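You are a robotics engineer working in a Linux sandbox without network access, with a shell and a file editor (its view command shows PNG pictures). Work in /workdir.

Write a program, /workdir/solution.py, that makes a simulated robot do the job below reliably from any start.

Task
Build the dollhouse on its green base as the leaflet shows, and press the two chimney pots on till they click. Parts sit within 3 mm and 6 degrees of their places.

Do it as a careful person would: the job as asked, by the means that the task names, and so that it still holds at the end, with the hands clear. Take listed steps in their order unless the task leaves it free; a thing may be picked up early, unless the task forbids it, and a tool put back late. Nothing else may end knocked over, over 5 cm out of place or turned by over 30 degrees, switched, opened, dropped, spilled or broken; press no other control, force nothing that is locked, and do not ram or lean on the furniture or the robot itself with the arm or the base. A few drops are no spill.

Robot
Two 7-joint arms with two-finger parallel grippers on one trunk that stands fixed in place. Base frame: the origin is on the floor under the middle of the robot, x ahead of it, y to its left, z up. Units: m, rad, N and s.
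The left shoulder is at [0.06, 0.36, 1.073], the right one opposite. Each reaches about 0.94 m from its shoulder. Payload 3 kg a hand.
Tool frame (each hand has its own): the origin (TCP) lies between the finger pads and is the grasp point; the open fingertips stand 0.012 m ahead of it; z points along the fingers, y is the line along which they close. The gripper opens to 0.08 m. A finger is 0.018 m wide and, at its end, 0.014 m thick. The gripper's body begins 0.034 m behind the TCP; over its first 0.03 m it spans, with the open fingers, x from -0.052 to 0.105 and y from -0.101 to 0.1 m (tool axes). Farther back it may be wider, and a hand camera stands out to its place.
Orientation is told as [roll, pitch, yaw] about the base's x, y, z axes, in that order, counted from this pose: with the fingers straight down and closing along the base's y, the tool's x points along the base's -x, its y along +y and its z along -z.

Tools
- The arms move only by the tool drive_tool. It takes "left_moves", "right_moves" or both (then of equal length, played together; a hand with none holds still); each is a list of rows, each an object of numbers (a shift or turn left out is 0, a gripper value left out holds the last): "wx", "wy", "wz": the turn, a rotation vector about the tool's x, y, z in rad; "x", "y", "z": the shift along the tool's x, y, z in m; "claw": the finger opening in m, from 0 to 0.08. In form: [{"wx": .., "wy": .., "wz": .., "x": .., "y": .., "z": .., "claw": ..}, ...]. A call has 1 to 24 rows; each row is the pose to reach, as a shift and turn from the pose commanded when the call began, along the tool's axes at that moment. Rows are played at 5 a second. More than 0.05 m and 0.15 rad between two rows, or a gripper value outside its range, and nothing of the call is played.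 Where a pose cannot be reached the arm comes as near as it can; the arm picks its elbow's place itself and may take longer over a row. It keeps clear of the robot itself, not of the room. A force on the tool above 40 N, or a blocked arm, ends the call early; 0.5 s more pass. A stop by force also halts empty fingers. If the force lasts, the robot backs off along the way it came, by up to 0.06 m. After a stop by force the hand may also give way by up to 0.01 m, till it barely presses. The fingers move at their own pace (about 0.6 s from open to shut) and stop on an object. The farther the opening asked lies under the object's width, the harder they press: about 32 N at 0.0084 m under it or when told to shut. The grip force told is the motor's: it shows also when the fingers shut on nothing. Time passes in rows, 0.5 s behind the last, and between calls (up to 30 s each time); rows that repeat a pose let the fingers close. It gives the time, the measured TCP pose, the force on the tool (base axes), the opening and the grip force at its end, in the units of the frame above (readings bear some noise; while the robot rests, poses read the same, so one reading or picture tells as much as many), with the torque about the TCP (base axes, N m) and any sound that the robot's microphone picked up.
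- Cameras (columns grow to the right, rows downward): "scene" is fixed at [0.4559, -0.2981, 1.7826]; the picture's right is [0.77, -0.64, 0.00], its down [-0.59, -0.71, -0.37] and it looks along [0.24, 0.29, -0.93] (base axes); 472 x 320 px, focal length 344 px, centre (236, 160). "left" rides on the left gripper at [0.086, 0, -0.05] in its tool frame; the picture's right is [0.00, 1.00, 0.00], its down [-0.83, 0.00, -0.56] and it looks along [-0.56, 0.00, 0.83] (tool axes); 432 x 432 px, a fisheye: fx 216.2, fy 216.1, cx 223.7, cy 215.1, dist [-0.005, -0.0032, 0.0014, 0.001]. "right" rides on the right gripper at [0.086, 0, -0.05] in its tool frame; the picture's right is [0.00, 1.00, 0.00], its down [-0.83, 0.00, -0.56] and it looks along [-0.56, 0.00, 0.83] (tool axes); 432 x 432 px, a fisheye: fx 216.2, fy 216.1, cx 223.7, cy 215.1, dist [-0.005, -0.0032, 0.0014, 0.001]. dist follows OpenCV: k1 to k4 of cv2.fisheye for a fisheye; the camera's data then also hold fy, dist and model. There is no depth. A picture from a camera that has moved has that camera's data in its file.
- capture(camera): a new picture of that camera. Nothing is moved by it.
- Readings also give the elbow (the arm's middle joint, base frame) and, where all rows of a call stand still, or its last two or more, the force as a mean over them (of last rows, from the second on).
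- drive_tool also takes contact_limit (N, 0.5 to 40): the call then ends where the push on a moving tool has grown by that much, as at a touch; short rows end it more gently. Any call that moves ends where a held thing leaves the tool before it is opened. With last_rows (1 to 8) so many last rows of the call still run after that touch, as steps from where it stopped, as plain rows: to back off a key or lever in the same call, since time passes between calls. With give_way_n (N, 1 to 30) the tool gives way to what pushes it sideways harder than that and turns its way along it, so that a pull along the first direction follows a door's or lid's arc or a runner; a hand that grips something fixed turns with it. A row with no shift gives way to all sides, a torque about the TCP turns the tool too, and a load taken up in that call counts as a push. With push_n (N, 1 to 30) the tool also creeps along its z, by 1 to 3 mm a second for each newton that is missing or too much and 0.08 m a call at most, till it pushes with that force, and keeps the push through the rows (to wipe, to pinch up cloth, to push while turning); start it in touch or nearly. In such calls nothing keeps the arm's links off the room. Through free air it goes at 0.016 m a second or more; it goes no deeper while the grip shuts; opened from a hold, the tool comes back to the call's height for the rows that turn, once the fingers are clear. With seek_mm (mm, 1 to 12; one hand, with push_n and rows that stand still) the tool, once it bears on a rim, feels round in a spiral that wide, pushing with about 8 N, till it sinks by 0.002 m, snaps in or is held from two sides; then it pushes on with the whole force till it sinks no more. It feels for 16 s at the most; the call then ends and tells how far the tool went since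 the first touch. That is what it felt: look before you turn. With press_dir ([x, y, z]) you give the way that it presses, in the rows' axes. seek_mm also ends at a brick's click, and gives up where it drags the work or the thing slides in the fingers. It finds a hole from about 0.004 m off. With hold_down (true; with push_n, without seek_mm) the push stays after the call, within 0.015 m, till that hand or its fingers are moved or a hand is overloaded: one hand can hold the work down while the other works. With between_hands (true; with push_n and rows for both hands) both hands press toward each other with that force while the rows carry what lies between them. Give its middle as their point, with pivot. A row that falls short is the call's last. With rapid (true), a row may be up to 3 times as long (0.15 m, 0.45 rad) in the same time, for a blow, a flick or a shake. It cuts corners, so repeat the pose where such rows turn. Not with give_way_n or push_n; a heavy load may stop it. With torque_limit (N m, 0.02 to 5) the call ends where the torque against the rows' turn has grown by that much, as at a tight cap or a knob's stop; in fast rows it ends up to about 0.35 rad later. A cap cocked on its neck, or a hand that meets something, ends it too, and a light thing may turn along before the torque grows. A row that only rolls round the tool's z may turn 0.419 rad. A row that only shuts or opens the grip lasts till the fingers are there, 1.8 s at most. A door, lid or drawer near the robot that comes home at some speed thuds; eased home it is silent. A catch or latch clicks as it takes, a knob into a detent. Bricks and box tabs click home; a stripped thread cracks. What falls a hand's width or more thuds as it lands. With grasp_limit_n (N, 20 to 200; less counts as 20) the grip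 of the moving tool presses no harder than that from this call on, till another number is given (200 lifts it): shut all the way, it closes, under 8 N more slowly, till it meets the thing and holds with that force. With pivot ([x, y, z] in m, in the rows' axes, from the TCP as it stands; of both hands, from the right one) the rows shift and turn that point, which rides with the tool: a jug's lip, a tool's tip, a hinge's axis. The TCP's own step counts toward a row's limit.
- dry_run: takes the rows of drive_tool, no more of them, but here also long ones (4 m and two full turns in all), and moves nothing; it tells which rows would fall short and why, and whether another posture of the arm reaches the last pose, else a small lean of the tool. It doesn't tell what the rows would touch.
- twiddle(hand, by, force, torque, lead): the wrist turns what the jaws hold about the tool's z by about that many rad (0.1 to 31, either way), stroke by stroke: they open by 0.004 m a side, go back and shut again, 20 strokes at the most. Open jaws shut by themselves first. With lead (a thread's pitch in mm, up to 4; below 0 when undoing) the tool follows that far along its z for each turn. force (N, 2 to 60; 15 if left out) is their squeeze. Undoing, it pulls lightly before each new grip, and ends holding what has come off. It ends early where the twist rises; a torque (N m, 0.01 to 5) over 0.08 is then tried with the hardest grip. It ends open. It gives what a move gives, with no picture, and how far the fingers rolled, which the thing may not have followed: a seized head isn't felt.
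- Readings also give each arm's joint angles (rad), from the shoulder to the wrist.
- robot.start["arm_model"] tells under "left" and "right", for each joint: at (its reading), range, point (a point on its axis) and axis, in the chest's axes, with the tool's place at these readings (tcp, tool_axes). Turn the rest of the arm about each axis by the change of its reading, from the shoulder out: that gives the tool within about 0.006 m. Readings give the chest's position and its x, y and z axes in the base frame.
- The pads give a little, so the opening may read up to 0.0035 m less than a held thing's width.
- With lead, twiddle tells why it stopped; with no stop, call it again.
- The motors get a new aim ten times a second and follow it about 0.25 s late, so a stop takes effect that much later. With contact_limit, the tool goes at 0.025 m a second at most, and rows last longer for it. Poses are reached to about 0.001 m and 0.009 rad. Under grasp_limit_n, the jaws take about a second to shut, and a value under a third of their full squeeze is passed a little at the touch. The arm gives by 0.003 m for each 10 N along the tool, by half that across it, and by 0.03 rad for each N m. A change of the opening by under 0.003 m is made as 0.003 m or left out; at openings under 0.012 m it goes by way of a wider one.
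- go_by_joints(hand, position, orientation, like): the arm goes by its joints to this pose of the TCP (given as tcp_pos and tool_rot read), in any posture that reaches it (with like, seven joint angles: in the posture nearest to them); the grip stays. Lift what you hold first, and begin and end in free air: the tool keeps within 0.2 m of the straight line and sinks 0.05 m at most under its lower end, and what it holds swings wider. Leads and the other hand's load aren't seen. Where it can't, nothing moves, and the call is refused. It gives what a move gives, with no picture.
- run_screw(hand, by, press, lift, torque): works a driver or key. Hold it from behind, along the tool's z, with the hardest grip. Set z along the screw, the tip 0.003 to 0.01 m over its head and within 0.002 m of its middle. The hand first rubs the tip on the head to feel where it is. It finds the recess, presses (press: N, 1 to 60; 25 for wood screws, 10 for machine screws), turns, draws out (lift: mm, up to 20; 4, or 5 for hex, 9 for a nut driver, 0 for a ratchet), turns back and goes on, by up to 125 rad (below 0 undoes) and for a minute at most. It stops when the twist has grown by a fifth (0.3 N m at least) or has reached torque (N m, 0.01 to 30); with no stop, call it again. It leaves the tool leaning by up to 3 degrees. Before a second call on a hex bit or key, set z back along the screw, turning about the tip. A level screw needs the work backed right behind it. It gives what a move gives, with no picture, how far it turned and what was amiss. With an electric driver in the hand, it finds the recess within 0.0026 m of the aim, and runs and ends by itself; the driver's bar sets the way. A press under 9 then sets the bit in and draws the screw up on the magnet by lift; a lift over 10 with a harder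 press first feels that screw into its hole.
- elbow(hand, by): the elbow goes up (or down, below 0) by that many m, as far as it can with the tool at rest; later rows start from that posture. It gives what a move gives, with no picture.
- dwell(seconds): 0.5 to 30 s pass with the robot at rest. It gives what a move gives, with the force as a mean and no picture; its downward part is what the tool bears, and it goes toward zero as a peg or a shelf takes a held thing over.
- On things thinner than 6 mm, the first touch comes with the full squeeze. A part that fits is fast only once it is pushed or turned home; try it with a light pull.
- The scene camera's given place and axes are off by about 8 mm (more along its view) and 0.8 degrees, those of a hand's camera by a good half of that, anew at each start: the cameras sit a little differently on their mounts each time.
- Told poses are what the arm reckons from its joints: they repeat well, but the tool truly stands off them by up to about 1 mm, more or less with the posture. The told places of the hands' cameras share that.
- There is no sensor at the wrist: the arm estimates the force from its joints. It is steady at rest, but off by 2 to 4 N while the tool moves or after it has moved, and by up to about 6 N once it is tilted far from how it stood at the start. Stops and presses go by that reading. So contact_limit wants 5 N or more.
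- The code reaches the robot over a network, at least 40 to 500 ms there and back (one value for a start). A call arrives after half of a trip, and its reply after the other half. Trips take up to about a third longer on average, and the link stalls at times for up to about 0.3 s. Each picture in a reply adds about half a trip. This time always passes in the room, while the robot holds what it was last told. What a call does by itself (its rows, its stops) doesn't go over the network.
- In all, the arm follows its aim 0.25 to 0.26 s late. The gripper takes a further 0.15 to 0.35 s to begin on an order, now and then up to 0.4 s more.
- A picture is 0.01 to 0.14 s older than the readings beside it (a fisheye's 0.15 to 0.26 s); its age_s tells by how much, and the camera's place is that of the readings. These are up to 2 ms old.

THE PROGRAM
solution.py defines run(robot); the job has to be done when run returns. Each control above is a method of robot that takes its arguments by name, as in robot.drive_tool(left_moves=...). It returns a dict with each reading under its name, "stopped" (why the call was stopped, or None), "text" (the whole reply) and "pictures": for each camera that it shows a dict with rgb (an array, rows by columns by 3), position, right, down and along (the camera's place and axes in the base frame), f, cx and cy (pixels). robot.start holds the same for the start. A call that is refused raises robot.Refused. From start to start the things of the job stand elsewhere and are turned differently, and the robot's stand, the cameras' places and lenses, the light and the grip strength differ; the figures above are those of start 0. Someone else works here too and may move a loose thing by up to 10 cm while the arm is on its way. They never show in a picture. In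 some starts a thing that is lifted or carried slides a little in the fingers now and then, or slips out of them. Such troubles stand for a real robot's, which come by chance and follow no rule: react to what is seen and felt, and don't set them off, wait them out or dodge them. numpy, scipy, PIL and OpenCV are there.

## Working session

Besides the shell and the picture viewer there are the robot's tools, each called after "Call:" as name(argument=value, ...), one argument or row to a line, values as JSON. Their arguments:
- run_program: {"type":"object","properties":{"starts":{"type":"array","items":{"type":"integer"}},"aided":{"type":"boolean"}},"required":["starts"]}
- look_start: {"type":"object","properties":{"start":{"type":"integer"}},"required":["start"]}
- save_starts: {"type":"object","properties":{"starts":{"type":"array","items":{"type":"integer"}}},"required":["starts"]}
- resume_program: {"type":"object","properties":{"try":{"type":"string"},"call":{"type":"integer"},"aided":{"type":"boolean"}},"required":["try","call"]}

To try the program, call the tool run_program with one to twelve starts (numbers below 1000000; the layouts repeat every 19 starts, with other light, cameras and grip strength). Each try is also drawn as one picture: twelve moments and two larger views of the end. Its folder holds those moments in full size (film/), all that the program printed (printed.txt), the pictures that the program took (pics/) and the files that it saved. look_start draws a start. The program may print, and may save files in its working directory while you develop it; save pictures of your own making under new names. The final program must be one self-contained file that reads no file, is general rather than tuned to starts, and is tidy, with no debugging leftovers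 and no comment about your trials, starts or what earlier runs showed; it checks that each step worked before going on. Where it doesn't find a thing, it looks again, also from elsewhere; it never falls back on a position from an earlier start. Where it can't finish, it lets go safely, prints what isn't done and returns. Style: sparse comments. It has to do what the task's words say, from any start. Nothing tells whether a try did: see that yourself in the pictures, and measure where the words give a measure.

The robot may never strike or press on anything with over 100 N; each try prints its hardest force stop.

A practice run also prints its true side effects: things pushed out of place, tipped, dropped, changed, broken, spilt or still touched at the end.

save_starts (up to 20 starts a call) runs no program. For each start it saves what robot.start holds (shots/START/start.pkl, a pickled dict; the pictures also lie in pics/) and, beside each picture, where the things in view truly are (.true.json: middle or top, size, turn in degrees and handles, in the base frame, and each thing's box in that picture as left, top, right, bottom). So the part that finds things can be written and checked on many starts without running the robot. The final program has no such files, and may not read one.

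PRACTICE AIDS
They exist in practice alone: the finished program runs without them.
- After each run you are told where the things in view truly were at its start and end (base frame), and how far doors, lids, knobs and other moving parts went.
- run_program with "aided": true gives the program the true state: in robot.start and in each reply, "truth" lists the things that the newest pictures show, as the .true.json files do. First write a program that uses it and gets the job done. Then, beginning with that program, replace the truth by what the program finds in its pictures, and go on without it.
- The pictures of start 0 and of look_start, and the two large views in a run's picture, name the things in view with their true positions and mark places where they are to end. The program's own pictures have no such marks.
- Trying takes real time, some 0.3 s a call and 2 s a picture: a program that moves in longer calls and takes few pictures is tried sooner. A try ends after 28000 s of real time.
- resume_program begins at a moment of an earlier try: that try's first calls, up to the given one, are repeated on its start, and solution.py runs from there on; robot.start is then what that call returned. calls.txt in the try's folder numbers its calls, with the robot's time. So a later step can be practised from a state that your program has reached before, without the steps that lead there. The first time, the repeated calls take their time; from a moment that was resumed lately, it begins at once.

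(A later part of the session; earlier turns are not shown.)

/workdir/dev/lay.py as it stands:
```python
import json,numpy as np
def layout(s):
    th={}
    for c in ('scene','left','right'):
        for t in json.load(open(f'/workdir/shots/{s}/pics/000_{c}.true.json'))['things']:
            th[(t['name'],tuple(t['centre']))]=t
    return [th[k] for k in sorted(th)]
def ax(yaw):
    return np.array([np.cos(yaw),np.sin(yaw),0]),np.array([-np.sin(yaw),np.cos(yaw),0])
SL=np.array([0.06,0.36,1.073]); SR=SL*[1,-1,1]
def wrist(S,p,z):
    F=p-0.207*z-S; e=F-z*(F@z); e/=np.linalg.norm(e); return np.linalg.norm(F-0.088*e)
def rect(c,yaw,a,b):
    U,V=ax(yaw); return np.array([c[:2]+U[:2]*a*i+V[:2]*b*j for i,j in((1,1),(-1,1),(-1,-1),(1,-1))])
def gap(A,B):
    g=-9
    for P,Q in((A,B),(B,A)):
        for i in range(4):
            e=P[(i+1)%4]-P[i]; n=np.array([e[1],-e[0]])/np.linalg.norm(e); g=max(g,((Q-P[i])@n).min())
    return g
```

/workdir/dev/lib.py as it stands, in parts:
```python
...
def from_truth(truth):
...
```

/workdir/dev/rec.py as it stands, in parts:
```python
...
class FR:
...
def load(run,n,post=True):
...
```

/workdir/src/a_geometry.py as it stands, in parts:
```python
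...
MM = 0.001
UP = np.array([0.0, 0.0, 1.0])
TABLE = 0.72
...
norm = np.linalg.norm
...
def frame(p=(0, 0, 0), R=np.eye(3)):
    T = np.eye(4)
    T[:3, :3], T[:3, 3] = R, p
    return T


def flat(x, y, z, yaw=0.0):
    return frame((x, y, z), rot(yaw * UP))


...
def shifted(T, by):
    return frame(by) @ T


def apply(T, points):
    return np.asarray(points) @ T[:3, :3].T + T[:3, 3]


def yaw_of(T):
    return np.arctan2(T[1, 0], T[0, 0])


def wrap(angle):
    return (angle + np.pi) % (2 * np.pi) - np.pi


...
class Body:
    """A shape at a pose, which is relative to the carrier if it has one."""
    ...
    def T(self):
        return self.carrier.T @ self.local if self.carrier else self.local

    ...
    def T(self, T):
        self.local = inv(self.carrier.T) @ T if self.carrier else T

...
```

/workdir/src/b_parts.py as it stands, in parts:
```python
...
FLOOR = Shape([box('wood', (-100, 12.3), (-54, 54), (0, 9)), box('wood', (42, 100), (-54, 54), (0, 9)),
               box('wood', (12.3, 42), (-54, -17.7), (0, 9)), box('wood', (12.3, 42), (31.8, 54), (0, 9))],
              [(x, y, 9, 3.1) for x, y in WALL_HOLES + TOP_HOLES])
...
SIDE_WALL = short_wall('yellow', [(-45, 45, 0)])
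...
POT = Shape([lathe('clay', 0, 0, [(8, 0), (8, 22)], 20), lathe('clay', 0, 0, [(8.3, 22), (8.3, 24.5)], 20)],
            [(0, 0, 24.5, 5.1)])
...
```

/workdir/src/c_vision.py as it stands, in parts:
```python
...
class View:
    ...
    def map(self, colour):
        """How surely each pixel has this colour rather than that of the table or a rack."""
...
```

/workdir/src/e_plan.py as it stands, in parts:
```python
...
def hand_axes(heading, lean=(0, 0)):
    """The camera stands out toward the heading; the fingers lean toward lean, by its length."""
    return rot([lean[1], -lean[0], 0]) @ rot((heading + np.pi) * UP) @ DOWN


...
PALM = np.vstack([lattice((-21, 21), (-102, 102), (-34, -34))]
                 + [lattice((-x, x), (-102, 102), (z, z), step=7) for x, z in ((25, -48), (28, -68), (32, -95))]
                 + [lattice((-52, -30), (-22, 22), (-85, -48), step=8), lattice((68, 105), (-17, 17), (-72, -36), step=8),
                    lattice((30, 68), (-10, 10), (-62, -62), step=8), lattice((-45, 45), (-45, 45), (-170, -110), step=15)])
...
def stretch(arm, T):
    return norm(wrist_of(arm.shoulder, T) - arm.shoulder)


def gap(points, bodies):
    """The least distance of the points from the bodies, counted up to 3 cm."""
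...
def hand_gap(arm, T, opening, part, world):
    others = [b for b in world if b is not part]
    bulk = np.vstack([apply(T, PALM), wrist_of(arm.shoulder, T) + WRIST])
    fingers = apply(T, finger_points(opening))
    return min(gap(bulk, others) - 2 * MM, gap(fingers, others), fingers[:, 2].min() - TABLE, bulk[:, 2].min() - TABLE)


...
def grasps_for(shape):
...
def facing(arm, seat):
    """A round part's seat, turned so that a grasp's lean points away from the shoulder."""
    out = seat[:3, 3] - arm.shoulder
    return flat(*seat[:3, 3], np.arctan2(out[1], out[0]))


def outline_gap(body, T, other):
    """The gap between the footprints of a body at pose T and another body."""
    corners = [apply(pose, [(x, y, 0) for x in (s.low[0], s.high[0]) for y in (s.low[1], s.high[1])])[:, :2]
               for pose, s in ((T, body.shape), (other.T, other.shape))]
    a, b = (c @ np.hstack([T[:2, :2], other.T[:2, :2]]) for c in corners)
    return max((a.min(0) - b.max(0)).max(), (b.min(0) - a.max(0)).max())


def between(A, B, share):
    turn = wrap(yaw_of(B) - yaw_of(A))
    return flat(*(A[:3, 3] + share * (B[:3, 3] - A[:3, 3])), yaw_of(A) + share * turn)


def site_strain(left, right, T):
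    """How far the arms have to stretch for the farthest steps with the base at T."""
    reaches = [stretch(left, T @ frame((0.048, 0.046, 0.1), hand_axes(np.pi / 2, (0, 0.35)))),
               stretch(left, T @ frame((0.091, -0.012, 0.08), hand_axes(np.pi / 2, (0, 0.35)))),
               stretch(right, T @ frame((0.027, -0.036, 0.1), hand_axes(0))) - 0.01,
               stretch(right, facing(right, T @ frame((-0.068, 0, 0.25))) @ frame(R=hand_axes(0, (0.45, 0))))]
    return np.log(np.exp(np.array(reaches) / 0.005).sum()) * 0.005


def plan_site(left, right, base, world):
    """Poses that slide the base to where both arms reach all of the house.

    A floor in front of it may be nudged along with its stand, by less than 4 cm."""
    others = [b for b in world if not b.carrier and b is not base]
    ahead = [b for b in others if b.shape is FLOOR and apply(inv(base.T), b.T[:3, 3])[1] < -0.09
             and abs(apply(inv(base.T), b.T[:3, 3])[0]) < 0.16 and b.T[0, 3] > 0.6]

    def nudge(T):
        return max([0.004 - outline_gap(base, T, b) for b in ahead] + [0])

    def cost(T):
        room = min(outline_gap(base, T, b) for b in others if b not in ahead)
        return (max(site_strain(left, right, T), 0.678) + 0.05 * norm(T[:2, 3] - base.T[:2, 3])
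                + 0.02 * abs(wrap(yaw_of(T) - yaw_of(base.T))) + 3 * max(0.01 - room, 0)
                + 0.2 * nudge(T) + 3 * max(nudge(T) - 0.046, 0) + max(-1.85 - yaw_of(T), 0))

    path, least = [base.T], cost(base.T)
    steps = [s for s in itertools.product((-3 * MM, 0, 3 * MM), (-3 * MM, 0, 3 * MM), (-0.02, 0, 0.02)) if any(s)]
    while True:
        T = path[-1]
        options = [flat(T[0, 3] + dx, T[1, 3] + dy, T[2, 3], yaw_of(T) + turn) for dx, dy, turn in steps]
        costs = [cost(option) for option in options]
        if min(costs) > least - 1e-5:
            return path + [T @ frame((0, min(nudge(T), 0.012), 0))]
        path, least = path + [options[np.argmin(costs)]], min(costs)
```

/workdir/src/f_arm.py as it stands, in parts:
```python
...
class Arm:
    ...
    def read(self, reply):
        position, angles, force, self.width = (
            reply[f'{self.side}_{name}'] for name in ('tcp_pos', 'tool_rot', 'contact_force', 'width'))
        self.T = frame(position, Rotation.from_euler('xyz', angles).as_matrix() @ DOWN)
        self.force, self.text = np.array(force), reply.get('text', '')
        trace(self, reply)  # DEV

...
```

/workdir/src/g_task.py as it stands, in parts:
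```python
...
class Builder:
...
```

View /workdir/v/b.png

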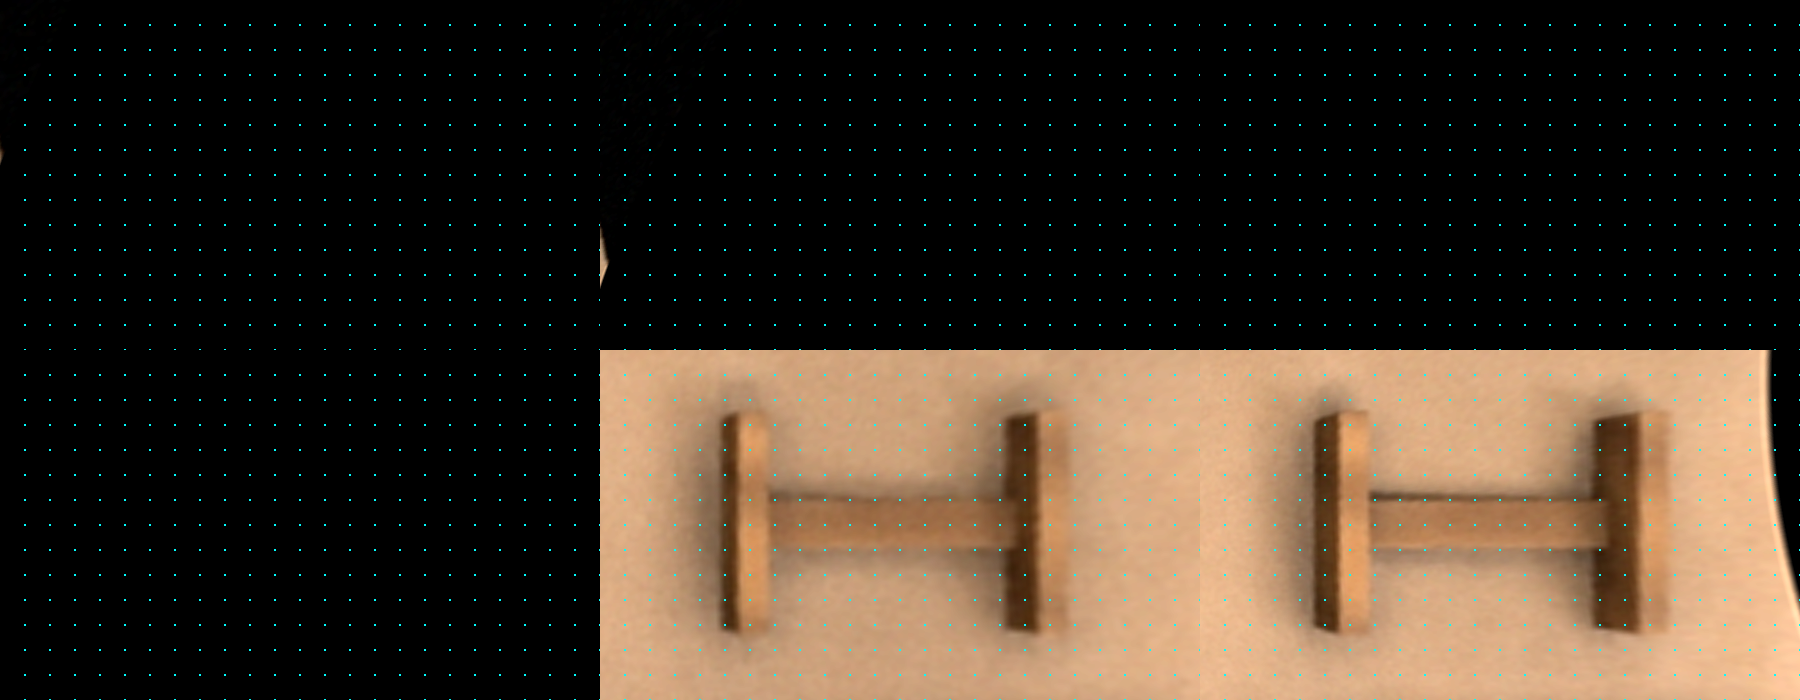

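```bash
cd /workdir/dev; cat > feas.py <<'E'
from rec import *
from lay import layout
ROOFS=pickle.load(open('roofs.pk','rb'))
def builder(s):
    b=Builder(FR()); S=b.scene; tr=from_truth(layout(s)); g=lambda n:sorted([b.T for b in tr if b.name==n],key=lambda T:T[0,3])
    S.base.T=g('house base')[0]; S.floors[0].T,S.floors[1].T=g('house floor'); T=ROOFS[s][0]; S.roof.T=flat(*T[:2,3],0.738,yaw_of(T))
    S.loose[4].T=g('door wall')[0]; a,c=g('inner wall'); S.loose[5].T=flat(*(a+c)[:3,3]/2,yaw_of(a)); S.loose[6].T=g('staircase')[0]
    S.pots[0].T=flat(.68,-.44,.72); S.pots[1].T=flat(.76,-.48,.72); S.world=S.loose+S.riders; return b
def ends(b,arm,part,seat):
    """least reach with room, at the part and at its seat"""
    W=b.scene.world; seat=b.base.T@seat; seat=facing(arm,seat) if part.shape is POT else seat; out=[]
    for f in (lambda g:(facing(arm,part.T) if part.shape is POT else part.T)@g.approach, lambda g:shifted(seat,g.early*UP)@g.pose):
        best='XX'
        for g in sorted(grasps_for(part.shape),key=lambda g:stretch(arm,f(g))):
            if hand_gap(arm,f(g),g.opening,part,W)>0.001: best='%d@%d'%(stretch(arm,f(g))*1e3-600,round(np.degrees(np.arccos(-g.pose[2,2])))); break
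        out.append(best)
    return out
if __name__=='__main__':
  for s in map(int,sys.argv[1:]):
    b=builder(s); out=[]; f=b.scene.floors[0]
    for k,(arm,kind,seat) in enumerate(b.steps):
        part=[p for p in kind if p.carrier is not b.base][0]
        if k in(0,1,3,4,7,8,10,14,15,16): e=ends(b,arm,part,seat); out.append(part.name[:3]+':'+(e[0]+'>' if k in(0,7,8) else '')+e[1])
        part.carrier=b.base; part.local=seat
    print(s,'[%.0f %.0f %.0f] gap %.0f'%(*b.base.T[:2,3]*1e3,np.degrees(yaw_of(b.base.T)),outline_gap(b.base,b.base.T,Body('',FLOOR,builder(s).scene.floors[0].T))*1e3),*out)
E
(python feas.py 0 1 2 3 4 5 6 7 8 9 > f1.txt &) ; python feas.py 10 11 12 13 14 15 16 17 18 > f2.txt; sleep 8; cat f1.txt f2.txt
```

```text
0 [821 -37 -92] gap 36 sta:68@45>43@50 doo:134@35 win:141@42 sid:94@50 flo:-52@5>77@15 win:60@45>104@50 win:130@42 flo:74@15 roo:44@35 chi:43@50
1 [813 -12 -87] gap 53 sta:65@50>47@50 doo:117@35 win:126@42 sid:86@50 flo:-77@15>83@15 win:42@50>87@50 win:116@42 flo:81@15 roo:45@35 chi:42@50
2 [815 -23 -94] gap 63 sta:25@50>43@50 doo:122@35 win:127@42 sid:77@50 flo:-64@15>74@15 win:50@45>92@50 win:116@42 flo:71@15 roo:47@35 chi:46@50
3 [804 -37 -91] gap 57 sta:13@50>29@50 doo:119@35 win:128@42 sid:84@50 flo:-89@15>62@15 win:60@45>89@50 win:117@42 flo:59@15 roo:28@35 chi:27@50
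4 [840 -14 -93] gap 75 sta:117@50>68@50 doo:140@35 win:144@42 sid:94@50 flo:-46@15>102@15 win:57@50>110@50 win:134@42 flo:99@15 roo:72@35 chi:71@50
5 [809 1 -93] gap 22 sta:14@45>48@50 doo:106@35 win:111@42 sid:61@50 flo:-54@15>78@15 win:93@45>76@50 win:99@42 flo:75@15 roo:52@35 chi:52@50
6 [828 -22 -96] gap 58 sta:20@45>55@50 doo:132@35 win:135@42 sid:82@50 flo:-62@15>85@15 win:55@45>103@50 win:124@42 flo:82@15 roo:61@35 chi:60@50
7 [814 -3 -99] gap 53 sta:28@45>52@50 doo:112@35 win:111@42 sid:55@50 flo:-46@15>76@15 win:64@45>82@50 win:99@42 flo:73@15 roo:60@35 chi:60@50
8 [812 -3 -93] gap 21 sta:14@50>49@50 doo:111@35 win:115@42 sid:66@50 flo:-39@15>79@15 win:53@45>80@50 win:104@42 flo:77@15 roo:53@35 chi:52@50
9 [849 -18 -92] gap 83 sta:58@50>75@50 doo:150@35 win:155@42 sid:106@50 flo:-39@15>110@15 win:53@50>120@50 win:144@42 flo:107@15 roo:78@35 chi:77@50
10 [819 -11 -80] gap 52 sta:30@45>55@50 doo:123@35 win:139@42 sid:108@50 flo:-92@15>97@15 win:49@45>94@50 win:129@42 flo:95@15 roo:47@35 chi:40@50
11 [839 -26 -81] gap 46 sta:21@50>67@45 doo:147@35 win:162@42 sid:130@50 flo:-54@15>110@15 win:37@45>118@50 win:152@42 flo:108@15 roo:59@35 chi:52@50
12 [835 -24 -92] gap 52 sta:35@45>60@50 doo:140@35 win:146@42 sid:98@50 flo:-36@15>94@15 win:36@45>110@50 win:135@42 flo:92@15 roo:63@35 chi:61@50
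13 [820 -13 -89] gap 44 sta:21@45>52@50 doo:123@35 win:131@42 sid:87@50 flo:-48@15>87@15 win:75@50>93@50 win:120@42 flo:85@15 roo:52@35 chi:50@50
14 [835 -22 -81] gap 56 sta:34@45>65@45 doo:142@35 win:157@42 sid:125@50 flo:-12@15>107@15 win:66@50>113@50 win:147@42 flo:105@15 roo:57@35 chi:50@50
15 [806 -26 -83] gap 44 sta:38@45>37@45 doo:118@35 win:132@42 sid:99@50 flo:-69@10>76@15 win:76@45>89@50 win:122@42 flo:74@15 roo:30@35 chi:25@50
16 [828 7 -92] gap 22 sta:56@50>66@50 doo:121@35 win:125@42 sid:75@50 flo:-18@0>99@15 win:51@45>91@50 win:114@42 flo:96@15 roo:71@35 chi:70@50
17 [813 -33 -86] gap 28 sta:17@45>39@50 doo:126@35 win:138@42 sid:101@50 flo:-13@15>77@15 win:55@45>97@50 win:128@42 flo:75@15 roo:35@35 chi:31@50
18 [822 -20 -77] gap 51 sta:13@45>55@45 doo:131@35 win:149@42 sid:124@50 flo:XX>101@15 win:68@50>103@50 win:140@42 flo:99@15 roo:45@35 chi:35@50
```

```bash
cd /workdir; python - <<'E'
p='src/e_plan.py'; s=open(p).read()
s=s[:s.index("def between(A, B, share)")]+'''def site_strain(left, right, T):
    """How far the arms have to stretch for the farthest steps with the base at T."""
    reaches = [stretch(left, T @ frame((0.048, 0.046, 0.104), hand_axes(np.pi / 2, (0, 0.5)))),
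               stretch(left, T @ frame((0, 0.048, 0.078), hand_axes(np.pi / 2, (0, 0.5)))),
               stretch(left, T @ frame((0.091, -0.028, 0.08), hand_axes(np.pi / 2, (0, 0.5)))),
               stretch(right, T @ frame((0.027, -0.036, 0.1), hand_axes(0))) - 0.01,
               stretch(right, facing(right, T @ frame((-0.068, 0, 0.25))) @ frame(R=hand_axes(0, (0.5, 0))))]
    return np.log(np.exp(np.array(reaches) / 0.005).sum()) * 0.005


def plan_site(left, right, base, world):
    """Poses that slide the base to where both arms reach all of the house and the floors stay free."""
    others = [b for b in world if not b.carrier and b is not base]
    palms = [apply(b.T @ grasps_for(FLOOR)[0].pose, PALM) for b in others if b.shape is FLOOR]
    palms = np.vstack([np.zeros((1, 3))] + [p[p[:, 2] < TABLE + 0.1] for p in palms])

    def cost(T):
        room = min(outline_gap(base, T, b) for b in others)
        walls = [Body('', SIDE_WALL, T @ frame((x, -0.004, 0.018))) for x in (-0.091, 0, 0.091)]
        return (max(site_strain(left, right, T), 0.665) + 0.05 * norm(T[:2, 3] - base.T[:2, 3])
                + 0.02 * abs(wrap(yaw_of(T) - yaw_of(base.T))) + 3 * max(0.006 - room, 0)
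                + 3 * max(0.009 - gap(palms, walls), 0) + max(-2.0 - yaw_of(T), 0))

    path, least = [base.T], cost(base.T)
    steps = [s for s in itertools.product((-2 * MM, 0, 2 * MM), (-2 * MM, 0, 2 * MM), (-0.015, 0, 0.015)) if any(s)]
    while True:
        T = path[-1]
        options = [flat(T[0, 3] + dx, T[1, 3] + dy, T[2, 3], yaw_of(T) + turn) for dx, dy, turn in steps]
        costs = [cost(option) for option in options]
        if min(costs) > least - 1e-5:
            return path
        path, least = path + [options[np.argmin(costs)]], min(costs)


'''
open(p,'w').write(s)
p='dev/feas.py'; s=open(p).read()
s=s.replace("        part.carrier=b.base; part.local=seat\n","        part.carrier=b.base; part.local=seat\n        if k==0: b.base.T=plan_site(b.left,b.right,b.base,b.scene.world)[-1]; out=['%.0f'%(site_strain(b.left,b.right,b.base.T)*1e3)]\n")
s=s.replace("if k in(0,1,3,4,7,8,10,14,15,16): e=ends(b,arm,part,seat); out.append(part.name[:3]+':'+(e[0]+'>' if k in(0,7,8) else '')+e[1])","if k in(0,1,3,4,7,8,10,14,15,16): e=ends(b,arm,part,seat); out.append(part.name[:3]+':'+(e[0]+'>' if k in(0,3,7,10,14) else '')+e[1])")
open(p,'w').write(s)
E
cd dev; (python feas.py 0 1 2 3 4 5 6 7 8 9 > f1.txt &) ; python feas.py 10 11 12 13 14 15 16 17 18 > f2.txt; sleep 10; cat f1.txt f2.txt
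```

```text
0 [793 35 -94] gap 6 702 doo:78@35 win:-11@27>80@42 sid:29@50 flo:-52@5>76@15 win:47@50 win:-33@33>68@42 flo:45@10>73@15 roo:56@35 chi:56@50
1 [753 10 -96] gap 6 675 doo:53@35 win:-26@42>56@42 sid:5@50 flo:-77@15>28@15 win:22@50 win:-59@42>43@42 flo:60@5>24@15 roo:12@35 chi:11@50
2 [751 19 -102] gap 6 666 doo:47@35 win:24@6>45@42 sid:-11@50 flo:-64@15>26@15 win:17@50 win:-39@30>32@42 flo:XX>22@15 roo:21@35 chi:19@50
3 [748 17 -97] gap 6 667 doo:45@35 win:11@18>47@42 sid:-3@50 flo:-89@15>26@15 win:15@50 win:-38@39>35@42 flo:51@10>22@15 roo:12@35 chi:11@50
4 [772 20 -94] gap 7 689 doo:65@35 win:XX>69@42 sid:20@50 flo:-46@15>51@15 win:35@50 win:-36@33>57@42 flo:58@15>48@15 roo:31@35 chi:30@50
5 [791 19 -94] gap 6 706 doo:83@35 win:10@39>86@42 sid:35@50 flo:-54@15>68@15 win:52@50 win:2@30>74@42 flo:47@15>65@15 roo:46@35 chi:46@50
6 [778 28 -99] gap 6 689 doo:67@35 win:-17@24>65@42 sid:9@50 flo:-62@15>55@15 win:37@50 win:-40@39>53@42 flo:53@10>52@15 roo:46@35 chi:45@50
7 [760 35 -92] gap 6 674 doo:49@35 win:-12@36>53@42 sid:6@50 flo:-46@15>48@15 win:18@50 win:-33@36>41@42 flo:42@15>45@15 roo:27@35 chi:27@50
8 [778 47 -84] gap 6 692 doo:61@35 win:-27@39>71@42 sid:32@50 flo:-39@15>77@15 win:31@50 win:-45@39>60@42 flo:52@15>74@15 roo:42@35 chi:41@50
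9 [775 30 -93] gap 6 688 doo:64@35 win:-41@33>68@42 sid:19@50 flo:-39@15>59@15 win:34@50 win:-38@39>56@42 flo:61@10>56@15 roo:38@35 chi:37@50
10 [755 17 -95] gap 6 674 doo:52@35 win:-24@42>55@42 sid:5@50 flo:-92@15>33@15 win:21@50 win:-51@39>42@42 flo:81@10>30@15 roo:16@35 chi:16@50
11 [779 28 -96] gap 6 691 doo:68@35 win:-37@33>70@42 sid:17@50 flo:-54@15>59@15 win:38@50 win:-33@18>57@42 flo:56@10>56@15 roo:43@35 chi:42@50
12 [789 24 -91] gap 6 704 doo:79@35 win:-7@18>84@42 sid:37@50 flo:-36@15>70@15 win:49@50 win:-41@21>73@42 flo:39@5>68@15 roo:45@35 chi:44@50
13 [774 27 -95] gap 6 687 doo:64@35 win:2@42>66@42 sid:15@50 flo:-48@15>55@15 win:34@50 win:-24@39>54@42 flo:11@0>52@15 roo:37@35 chi:37@50
14 [773 12 -104] gap 7 686 doo:69@35 win:XX>65@42 sid:4@50 flo:-12@15>41@15 win:39@50 win:-34@39>52@42 flo:80@0>37@15 roo:39@35 chi:36@50
15 [758 44 -88] gap 7 673 doo:44@35 win:XX>51@42 sid:8@50 flo:-69@10>54@15 win:13@50 win:-22@39>39@42 flo:64@5>51@15 roo:27@35 chi:26@50
16 [810 31 -91] gap 6 720 doo:95@35 win:-4@15>99@42 sid:50@50 flo:-18@0>92@15 win:65@50 win:-36@30>88@42 flo:29@15>90@15 roo:66@35 chi:66@50
17 [789 43 -89] gap 7 700 doo:72@35 win:-26@39>77@42 sid:31@50 flo:-13@15>80@15 win:41@50 win:-39@33>65@42 flo:40@5>77@15 roo:53@35 chi:53@50
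18 [784 10 -88] gap 6 709 doo:81@35 win:XX>90@42 sid:48@50 flo:XX>63@15 win:51@50 win:-33@42>79@42 flo:67@0>61@15 roo:31@35 chi:30@50
```

```bash
cd /workdir && wc -l src/*.py && cat src/a_geometry.py src/b_parts.py
```

```text
  158 src/a_geometry.py
   77 src/b_parts.py
  266 src/c_vision.py
  109 src/d_scene.py
  175 src/e_plan.py
   70 src/f_arm.py
  263 src/g_task.py
   39 src/z_dev.py
 1157 total
"""Builds the dollhouse from the leaflet with two arms and their hand cameras."""
import itertools

import cv2
import numpy as np
from scipy.spatial import ConvexHull
from scipy.spatial.transform import Rotation

MM = 0.001
UP = np.array([0.0, 0.0, 1.0])
TABLE = 0.72
inv = np.linalg.inv
norm = np.linalg.norm


# ---------------------------------------------------------------- geometry

def rot(vector):
    return cv2.Rodrigues(np.array(vector, float))[0]


def rotvec(R):
    return Rotation.from_matrix(R).as_rotvec()


def frame(p=(0, 0, 0), R=np.eye(3)):
    T = np.eye(4)
    T[:3, :3], T[:3, 3] = R, p
    return T


def flat(x, y, z, yaw=0.0):
    return frame((x, y, z), rot(yaw * UP))


def twisted(T, twist):
    return T @ frame(twist[:3], rot(twist[3:]))


def twist_between(A, B):
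    D = inv(A) @ B
    return np.r_[D[:3, 3], rotvec(D[:3, :3])]


def shifted(T, by):
    return frame(by) @ T


def apply(T, points):
    return np.asarray(points) @ T[:3, :3].T + T[:3, 3]


def yaw_of(T):
    return np.arctan2(T[1, 0], T[0, 0])


def wrap(angle):
    return (angle + np.pi) % (2 * np.pi) - np.pi


def unit(v):
    return v / np.maximum(norm(v, axis=-1, keepdims=True), 1e-12)


class Solid:
    """A convex piece of one colour, from corners in mm."""

    def __init__(self, colour, corners):
        self.colour, self.corners = colour, np.array(corners, float) * MM
        faces = ConvexHull(self.corners).equations
        self.planes = faces[np.unique(faces.round(6) + 0.0, axis=0, return_index=True)[1]]

    def edges(self, spacing=2.5 * MM):
        on = abs(self.corners @ self.planes[:, :3].T + self.planes[:, 3]) < 1e-7
        for i, j in itertools.combinations(range(len(self.planes)), 2):
            ends = self.corners[on[:, i] & on[:, j]]
            if len(ends) == 2:
                n = max(1, int(norm(ends[1] - ends[0]) / spacing))
                for k in (np.arange(n) + 0.5) / n:
                    yield np.r_[ends[0] + k * (ends[1] - ends[0]), unit(ends[1] - ends[0]),
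                                self.planes[i, :3], self.planes[j, :3]]


def box(colour, xs, ys, zs):
    return Solid(colour, list(itertools.product(xs, ys, zs)))


def lathe(colour, x, y, profile, sides=12):
    turns = 2 * np.pi * np.arange(sides) / sides
    return Solid(colour, [(x + r * np.cos(t), y + r * np.sin(t), z) for r, z in profile for t in turns])


class Shape:
    """Solids and round holes (x, y, z of the rim, radius; mm), with points along their edges."""

    def __init__(self, solids, holes=()):
        self.solids = solids
        self.colours = np.array([COLOUR[s.colour] for s in solids])
        self.planes = np.vstack([s.planes for s in solids])
        self.first = np.cumsum([0] + [len(s.planes) for s in solids[:-1]])
        self.corners = np.vstack([s.corners for s in solids])
        self.low, self.high = self.corners.min(0), self.corners.max(0)
        self.middle = (self.low + self.high) / 2
        self.radius = norm(self.corners - self.middle, axis=1).max()
        rows = [np.r_[e, k, 0] for k, s in enumerate(solids) for e in s.edges()]
        for (x, y, z, r), t in itertools.product(np.array(holes) * MM, np.arange(8) * np.pi / 4):
            out = np.array([np.cos(t), np.sin(t), 0])
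            point = np.array([x, y, z]) + r * out
            owner = self.depths(point[None] - 1e-4 * UP)[0].argmin()
            rows.append(np.r_[point, np.cross(UP, out), UP, -out, owner, 1])
        rows = np.array(rows)
        self.points, self.tangents, self.face_a, self.face_b = np.split(rows[:, :12], 4, axis=1)
        self.owner, self.is_hole = rows[:, 12].astype(int), rows[:, 13] > 0

    def depths(self, points):
        return np.maximum.reduceat(points @ self.planes[:, :3].T + self.planes[:, 3], self.first, axis=1)

    def distance(self, points):
        return self.depths(points).min(1)

    def cast(self, origin, rays):
        """Range, solid and face normal of the first hit of each ray."""
        slope = rays @ self.planes[:, :3].T
        slope[slope == 0] = 1e-12
        t = -(self.planes[:, :3] @ origin + self.planes[:, 3]) / slope
        entries = np.where(slope < 0, t, -np.inf)
        enter = np.maximum.reduceat(entries, self.first, axis=1)
        leave = np.minimum.reduceat(np.where(slope > 0, t, np.inf), self.first, axis=1)
        enter = np.where((enter < leave) & (enter > 0), enter, np.inf)
        reach = enter.min(1)
        return reach, enter.argmin(1), self.planes[(entries == reach[:, None]).argmax(1), :3]


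class Body:
    """A shape at a pose, which is relative to the carrier if it has one."""

    def __init__(self, name, shape, local=np.eye(4), carrier=None):
        self.name, self.shape, self.local, self.carrier = name, shape, local, carrier

    @property
    def T(self):
        return self.carrier.T @ self.local if self.carrier else self.local

    @T.setter
    def T(self, T):
        self.local = inv(self.carrier.T) @ T if self.carrier else T

    def hand_to(self, carrier):
        T, self.carrier = self.T, carrier
        self.T = T

    def rides_on(self, other):
        return self is other or (isinstance(self.carrier, Body) and self.carrier.rides_on(other))

    def distance(self, points):
        return self.shape.distance(apply(inv(self.T), points))


# ---------------------------------------------------------------- the parts, in mm
# x runs along the house's width, y toward its back; z = 0 is the face that a part rests on.

# log(R/G), log(B/G) and log(G) in shade and in light, and the spread of the two ratios
PALETTE = {
    'other': ((0.25, -0.31, 3.7), (0.22, -0.23, 4.7), (0.04, 0.045)),
    'brown': ((0.41, -0.44, 3.0), (0.32, -0.36, 4.25), (0.05, 0.06)),
    'green': ((-0.15, -0.52, 3.8), (-0.19, -0.51, 4.95), (0.06, 0.08)),
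    'wood': ((0.27, -0.52, 4.35), (0.19, -0.37, 5.2), (0.04, 0.06)),
    'yellow': ((0.15, -0.48, 3.9), (0.12, -0.43, 5.2), (0.04, 0.09)),
    'blue': ((-0.06, -0.06, 3.7), (-0.21, 0.13, 5.0), (0.07, 0.09)),
    'pink': ((0.49, -0.08, 3.5), (0.41, -0.02, 4.8), (0.05, 0.06)),
    'white': ((0.10, -0.16, 4.55), (0.07, -0.11, 5.35), (0.04, 0.055)),
    'glass': ((-0.06, -0.09, 4.2), (-0.15, -0.03, 5.0), (0.05, 0.05)),
    'red': ((0.94, -0.39, 3.1), (0.85, -0.20, 4.2), (0.10, 0.10)),
    'slate': ((-0.03, -0.01, 3.4), (-0.08, 0.12, 4.8), (0.05, 0.07)),
    'brick': ((0.54, -0.36, 3.7), (0.50, -0.34, 4.6), (0.06, 0.08)),
    'clay': ((0.60, -0.66, 3.7), (0.47, -0.45, 4.7), (0.06, 0.11)),
}
NAMES = list(PALETTE)
COLOUR = {name: k for k, name in enumerate(NAMES)}
BASE_GREEN = np.array([-0.18, -0.51, 4.75])
SIDES = (-1, 1)


def peg(x, y, z, length):
    return lathe('wood', x, y, [(2.7, z), (2.7, z + length - np.sign(length) * 2.5), (1.4, z + length)], 10)


def prism(colour, half_length, outline):
    return Solid(colour, [(s * half_length, y, z) for s in SIDES for y, z in outline])


def long_wall(left_sill, right_sill):
    spans = [(-95, -66.5, 70), (-66.5, -29.5, left_sill), (-29.5, 29.5, 70), (29.5, 66.5, right_sill), (66.5, 95, 70)]
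    return Shape([box('pink', (a, b), (-4, 4), (0, top)) for a, b, top in spans]
                 + [peg(-75, 0, 0, -8), peg(75, 0, 0, -8), peg(0, 0, 70, 7)])


def short_wall(colour, spans):
    return Shape([box(colour, (-4, 4), (a, b), (low, 70)) for a, b, low in spans]
                 + [peg(0, -30, 0, -8), peg(0, 30, 0, -8), peg(0, 0, 70, 7)])


def insert(height, panes, panel=()):
    """A door or window: two flanges on a core, with the panes and panel painted on them."""
    paint = [('glass', (a * s, b * s), zs, 7.6) for a, b, zs in panes for s in SIDES] + list(panel)
    return Shape([box('white', (-22, 22), (5 * s, 7.5 * s), (-4, height)) for s in SIDES]
                 + [box('white', (-17.6, 17.6), (-5, 5), (0, height))]
                 + [box(colour, xs, (7 * s, y * s), zs) for colour, xs, zs, y in paint for s in SIDES])


WALL_HOLES = [(x, y) for x in (-91, 0, 91) for y in (-34, 26)] + [(-75, 46), (75, 46)]
TOP_HOLES = [(-91, -4), (0, -4), (91, -4), (0, 46)]
BASE = Shape([box('green', (-110, 110), (-65, 65), (0, 18))],
             [(x, y, 18, 3.1) for x, y in WALL_HOLES + [(27, -22), (27, 14)]])
FLOOR = Shape([box('wood', (-100, 12.3), (-54, 54), (0, 9)), box('wood', (42, 100), (-54, 54), (0, 9)),
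               box('wood', (12.3, 42), (-54, -17.7), (0, 9)), box('wood', (12.3, 42), (31.8, 54), (0, 9))],
              [(x, y, 9, 3.1) for x, y in WALL_HOLES + TOP_HOLES])
DOOR_WALL, WINDOW_WALL = long_wall(10, 30), long_wall(30, 30)
SIDE_WALL = short_wall('yellow', [(-45, 45, 0)])
INNER_WALL = short_wall('blue', [(-45, -13, 0), (-13, 13, 50), (13, 45, 0)])
WINDOW = insert(40, [(1.5, 18, (0, 16.5)), (1.5, 18, (19.5, 36))])
DOOR = insert(60, [(2, 14, (30.5, 52))], [('red', (-18, 18), (0, 56), 7.55)])
STAIRS = Shape([box('red', (-13, 13), (9 * k - 31.5, 9 * k - 22.5), (0, 9.86 * (k + 1))) for k in range(7)]
               + [peg(0, -20, 0, -8), peg(0, 16, 0, -8)])
ROOF = Shape([prism('slate', 106, [(0, 47.5), (58.5 * s, 3.3), (56.5 * s, 0.7), (0, 43.4)]) for s in SIDES]
             + [prism('pink', 100, [(-54, 0), (54, 0), (0, 41)]), box('slate', (-30, 30), (-4, 4), (40, 62))]
             + [box('brick', (57 * s, 79 * s), (-11, 11), (35, 57.3)) for s in SIDES]
             + [peg(68 * s, 0, 57.3, 10) for s in SIDES])
POT = Shape([lathe('clay', 0, 0, [(8, 0), (8, 22)], 20), lathe('clay', 0, 0, [(8.3, 22), (8.3, 24.5)], 20)],
            [(0, 0, 24.5, 5.1)])
LONG_RACK = Shape([box('brown', (-140, 140), (-85, 69), (-14, 0))])
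SHORT_RACK = Shape([box('brown', (-109, 109), (-52, 52), (-14, 0))])
STAIR_HOLDER = Shape([box('brown', (-23, 23), (-43, 43), (-14, 0))])
```

```bash
cd /workdir && cat src/e_plan.py src/f_arm.py
```

```text
# ---------------------------------------------------------------- planning

DOWN = np.diag([-1.0, 1.0, -1.0])
WRIST_REACH = 0.712


def hand_axes(heading, lean=(0, 0)):
    """The camera stands out toward the heading; the fingers lean toward lean, by its length."""
    return rot([lean[1], -lean[0], 0]) @ rot((heading + np.pi) * UP) @ DOWN


def lattice(*spans, step=6):
    axes = [np.linspace(low, high, int(np.ceil(abs(high - low) / step)) + 1) for low, high in spans]
    return np.array(list(itertools.product(*axes))) * MM


PALM = np.vstack([lattice((-21, 21), (-102, 102), (-34, -34))]
                 + [lattice((-x, x), (-102, 102), (z, z), step=7) for x, z in ((25, -48), (28, -68), (32, -95))]
                 + [lattice((-52, -30), (-22, 22), (-85, -48), step=8), lattice((68, 105), (-17, 17), (-72, -36), step=8),
                    lattice((30, 68), (-10, 10), (-62, -62), step=8), lattice((-45, 45), (-45, 45), (-170, -110), step=15)])
WRIST = unit(lattice((-1, 1), (-1, 1), (-1, 0), step=0.3)) * 0.065


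def finger_points(opening):
    one = np.vstack([lattice((-9, 9), (0, y), (z, z), step=5) for y, z in
                     ((14, 12), (14, 6), (14, 0), (14, -6), (17, -12), (21, -19), (24, -26))]) + [0, opening / 2, 0]
    return np.vstack([one, one * [1, -1, 1]])


def finger_shape(opening):
    """The fingers with a margin, to mask them in pictures."""
    outline = ((-0.3, 13.5), (16, 13.5), (27, -25), (27, -36), (-0.3, -36))
    return Shape([Solid('other', [(x, s * (opening / MM / 2 + y), z) for x in (-11, 11) for y, z in outline])
                  for s in SIDES])


def wrist_of(shoulder, T):
    flange = T[:3, 3] - 0.207 * T[:3, 2]
    out = flange - shoulder
    return flange - 0.088 * unit(out - T[:3, 2] * (out @ T[:3, 2]))


def stretch(arm, T):
    return norm(wrist_of(arm.shoulder, T) - arm.shoulder)


def gap(points, bodies):
    """The least distance of the points from the bodies, counted up to 3 cm."""
    least = 0.03
    for body in bodies:
        local, shape = apply(inv(body.T), points), body.shape
        local = local[((local > shape.low - least) & (local < shape.high + least)).all(1)]
        if len(local):
            least = min(least, shape.distance(local).min())
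    return least


def hand_gap(arm, T, opening, part, world):
    others = [b for b in world if b is not part]
    bulk = np.vstack([apply(T, PALM), wrist_of(arm.shoulder, T) + WRIST])
    fingers = apply(T, finger_points(opening))
    return min(gap(bulk, others) - 2 * MM, gap(fingers, others), fingers[:, 2].min() - TABLE, bulk[:, 2].min() - TABLE)


class Grasp:
    """A hand pose on a part, the part's width there and the opening to come and go with."""

    def __init__(self, point, heading, lean, width, play, cost=0.0, turn=0.0, early=0):
        heading, lean = np.radians(heading), np.radians(lean)
        self.pose = frame(np.array(point) * MM, hand_axes(heading, lean))
        self.approach = flat(*self.pose[:3, 3], np.radians(turn)) @ frame(R=self.pose[:3, :3])
        self.width, self.opening = width * MM, min((width + play) * MM, 0.08)
        self.early = early * MM
        self.cost = cost + norm(lean) ** 2 * 4 + abs(turn) / 4


def grasps_for(shape):
    leans = range(0, 55, 5)
    if shape is STAIRS:
        return [Grasp((0, y, z), 90, (0, a), 26, 22 + abs(turn), k / 4, turn) for a in leans for turn in (0, -12, 12, -22, 22)
                for k, (y, z) in enumerate(((19, 50), (13, 42), (5, 33), (-4, 24)))]
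    if shape in (DOOR_WALL, WINDOW_WALL):
        return [Grasp((0, 2, 60), 90, (0, a), 59, 14, abs(a - 20) / 30) for a in leans]
    if shape in (DOOR, WINDOW):
        return [Grasp((0, 0, shape.high[2] / MM - 1), 90, (0, a), 44, 14, abs(a - 20) / 30, early=17)
                for a in range(0, 45, 3)]
    if shape in (SIDE_WALL, INNER_WALL):
        return [Grasp((0, y, 61), 90, (0, a), 8, 14, abs(y + 8) / 20 + abs(a - 15) / 30)
                for a in leans for y in (-8, -16, -24, -32)]
    if shape is FLOOR:
        return [Grasp((27, -35.85, 11), 0, (-a, 0), 36.3, 13) for a in (0, 5, 10, 15)]
    if shape is ROOF:
        return ([Grasp((0, 0, 61.5), 90, (0, a), 60, 12, abs(a - 20) / 30) for a in leans[:8]]
                + [Grasp((0, 0, 58), 180, (-a, 0), 8, 14, 3) for a in leans[:5]])
    return [Grasp((0, 0, 19), 0, (a, 0), 16, 20, abs(a - 20) / 30) for a in leans]


def strain(arm, T):
    """A cost that grows as the arm straightens or its last joint nears a limit."""
    reach, heading = stretch(arm, T), arm.split(T)[3]
    out = T[:3, 3] - arm.shoulder
    twist = abs(heading - np.arctan2(out[1], out[0]) - arm.easy_heading)
    if reach > WRIST_REACH or twist > 2.4:
        return np.inf
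    return (max(reach - 0.685, 0) / 0.012) ** 2 + 4 * max(twist - 1.9, 0)


def plan_grasp(arm, part, seat, world):
    """The best grasp that is in reach and in the clear both at the part and at its seat."""
    options = []
    for grasp in grasps_for(part.shape):
        for spin in np.radians(np.arange(0, 360, 15 if part.shape is POT else 360)):
            T = part.T @ flat(0, 0, 0, spin)
            goal = facing(arm, seat) if part.shape is POT else seat
            pick, place = T @ grasp.approach, shifted(goal, grasp.early * UP) @ grasp.pose
            options.append((grasp.cost + strain(arm, pick) + strain(arm, place), grasp, pick, place))
    best = (np.inf, None, None, 0)
    for cost, grasp, pick, place in sorted(options, key=lambda o: o[0]):
        if cost >= best[0]:
            break
        room = min(hand_gap(arm, T, grasp.opening, part, world) for T in (pick, place))
        room = min(room, gap(apply(pick, PALM), [part]))
        cost += (max(0.006 - room, 0) / 0.002) ** 2 if room > 0.5 * MM else np.inf
        best = min(best, (cost, grasp, pick, room), key=lambda b: b[0])
    return best


def facing(arm, seat):
    """A round part's seat, turned so that a grasp's lean points away from the shoulder."""
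    out = seat[:3, 3] - arm.shoulder
    return flat(*seat[:3, 3], np.arctan2(out[1], out[0]))


def outline_gap(body, T, other):
    """The gap between the footprints of a body at pose T and another body."""
    corners = [apply(pose, [(x, y, 0) for x in (s.low[0], s.high[0]) for y in (s.low[1], s.high[1])])[:, :2]
               for pose, s in ((T, body.shape), (other.T, other.shape))]
    a, b = (c @ np.hstack([T[:2, :2], other.T[:2, :2]]) for c in corners)
    return max((a.min(0) - b.max(0)).max(), (b.min(0) - a.max(0)).max())


def site_strain(left, right, T):
    """How far the arms have to stretch for the farthest steps with the base at T."""
    reaches = [stretch(left, T @ frame((0.048, 0.046, 0.104), hand_axes(np.pi / 2, (0, 0.5)))),
               stretch(left, T @ frame((0, 0.048, 0.078), hand_axes(np.pi / 2, (0, 0.5)))),
               stretch(left, T @ frame((0.091, -0.028, 0.08), hand_axes(np.pi / 2, (0, 0.5)))),
               stretch(right, T @ frame((0.027, -0.036, 0.1), hand_axes(0))) - 0.01,
               stretch(right, facing(right, T @ frame((-0.068, 0, 0.25))) @ frame(R=hand_axes(0, (0.5, 0))))]
    return np.log(np.exp(np.array(reaches) / 0.005).sum()) * 0.005


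def plan_site(left, right, base, world):
    """Poses that slide the base to where both arms reach all of the house and the floors stay free."""
    others = [b for b in world if not b.carrier and b is not base]
    palms = [apply(b.T @ grasps_for(FLOOR)[0].pose, PALM) for b in others if b.shape is FLOOR]
    palms = np.vstack([np.zeros((1, 3))] + [p[p[:, 2] < TABLE + 0.1] for p in palms])

    def cost(T):
        room = min(outline_gap(base, T, b) for b in others)
        walls = [Body('', SIDE_WALL, T @ frame((x, -0.004, 0.018))) for x in (-0.091, 0, 0.091)]
        return (max(site_strain(left, right, T), 0.665) + 0.05 * norm(T[:2, 3] - base.T[:2, 3])
                + 0.02 * abs(wrap(yaw_of(T) - yaw_of(base.T))) + 3 * max(0.006 - room, 0)
                + 3 * max(0.009 - gap(palms, walls), 0) + max(-2.0 - yaw_of(T), 0))

    path, least = [base.T], cost(base.T)
    steps = [s for s in itertools.product((-2 * MM, 0, 2 * MM), (-2 * MM, 0, 2 * MM), (-0.015, 0, 0.015)) if any(s)]
    while True:
        T = path[-1]
        options = [flat(T[0, 3] + dx, T[1, 3] + dy, T[2, 3], yaw_of(T) + turn) for dx, dy, turn in steps]
        costs = [cost(option) for option in options]
        if min(costs) > least - 1e-5:
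            return path
        path, least = path + [options[np.argmin(costs)]], min(costs)


# ---------------------------------------------------------------- the arms

class Dropped(Exception):
    pass


class Arm:
    def __init__(self, robot, side):
        self.robot, self.side = robot, side
        self.sign = 1 if side == 'left' else -1
        self.shoulder = np.array([0.06, 0.36 * self.sign, 1.073])
        self.easy_heading = 1.9 if side == 'left' else -1.6
        self.mount_error, self.tint = np.zeros(6), np.zeros(3)
        self.load, self.hold = None, Body('hold', None, carrier=self)
        self.read(robot.start)

    def read(self, reply):
        position, angles, force, self.width = (
            reply[f'{self.side}_{name}'] for name in ('tcp_pos', 'tool_rot', 'contact_force', 'width'))
        self.T = frame(position, Rotation.from_euler('xyz', angles).as_matrix() @ DOWN)
        self.force, self.text = np.array(force), reply.get('text', '')
        trace(self, reply)  # DEV

    def split(self, T):
        """A pose as place, heading and lean."""
        z = T[:3, 2]
        lean = unit(z[:2]) * np.arccos(np.clip(-z[2], -1, 1))
        heading = yaw_of(rot([-lean[1], lean[0], 0]) @ T[:3, :3])
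        return np.r_[T[:3, 3], wrap(heading - self.easy_heading) + self.easy_heading, lean]

    def move(self, *goals, speed=0.2, claw=None, rest=1, **limits):
        """Goes through the goals in straight lines; False if it was stopped."""
        path, a = [], self.split(self.T)
        for b in map(self.split, goals):
            count = np.ceil(max(norm(b[:3] - a[:3]) / (speed / 5), norm(b[3:] - a[3:]) / min(speed, 0.12), 1))
            path += [frame(c[:3], hand_axes(c[3], c[4:])) for c in np.linspace(a, b, int(count) + 1)[1:]]
            a = b
        path += path[-1:] * rest
        start, grip = self.T, {} if claw is None else {'claw': float(claw)}
        for k in range(0, len(path), 24):
            rows = [dict(zip(('x', 'y', 'z', 'wx', 'wy', 'wz'), twist_between(start, T).tolist()), **grip)
                    for T in path[k:k + 24]]
            start = path[k + len(rows) - 1]
            if self.drive(rows, **limits):
                return False
        return True

    def drive(self, rows, **limits):
        reply = self.robot.drive_tool(**{f'{self.side}_moves': rows}, **limits)
        self.read(reply)
        if self.load and self.width < self.grip_width - 4 * MM:
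            raise Dropped
        return reply['stopped']

    def rise(self, by, **options):
        return self.move(shifted(self.T, by * UP), **options)

    def set_fingers(self, opening):
        self.drive([{'claw': float(opening)}] * 4)

    def look(self):
        reply = self.robot.capture(camera=self.side)
        trace(self, reply)  # DEV
        return View(reply['pictures'][self.side], self, Body('fingers', finger_shape(self.width), self.T))

    def viewpoint(self, eye, heading, lean=(0, 0)):
        R = hand_axes(heading, lean)
        return frame(eye - R @ MOUNT[:3, 3], R)
```

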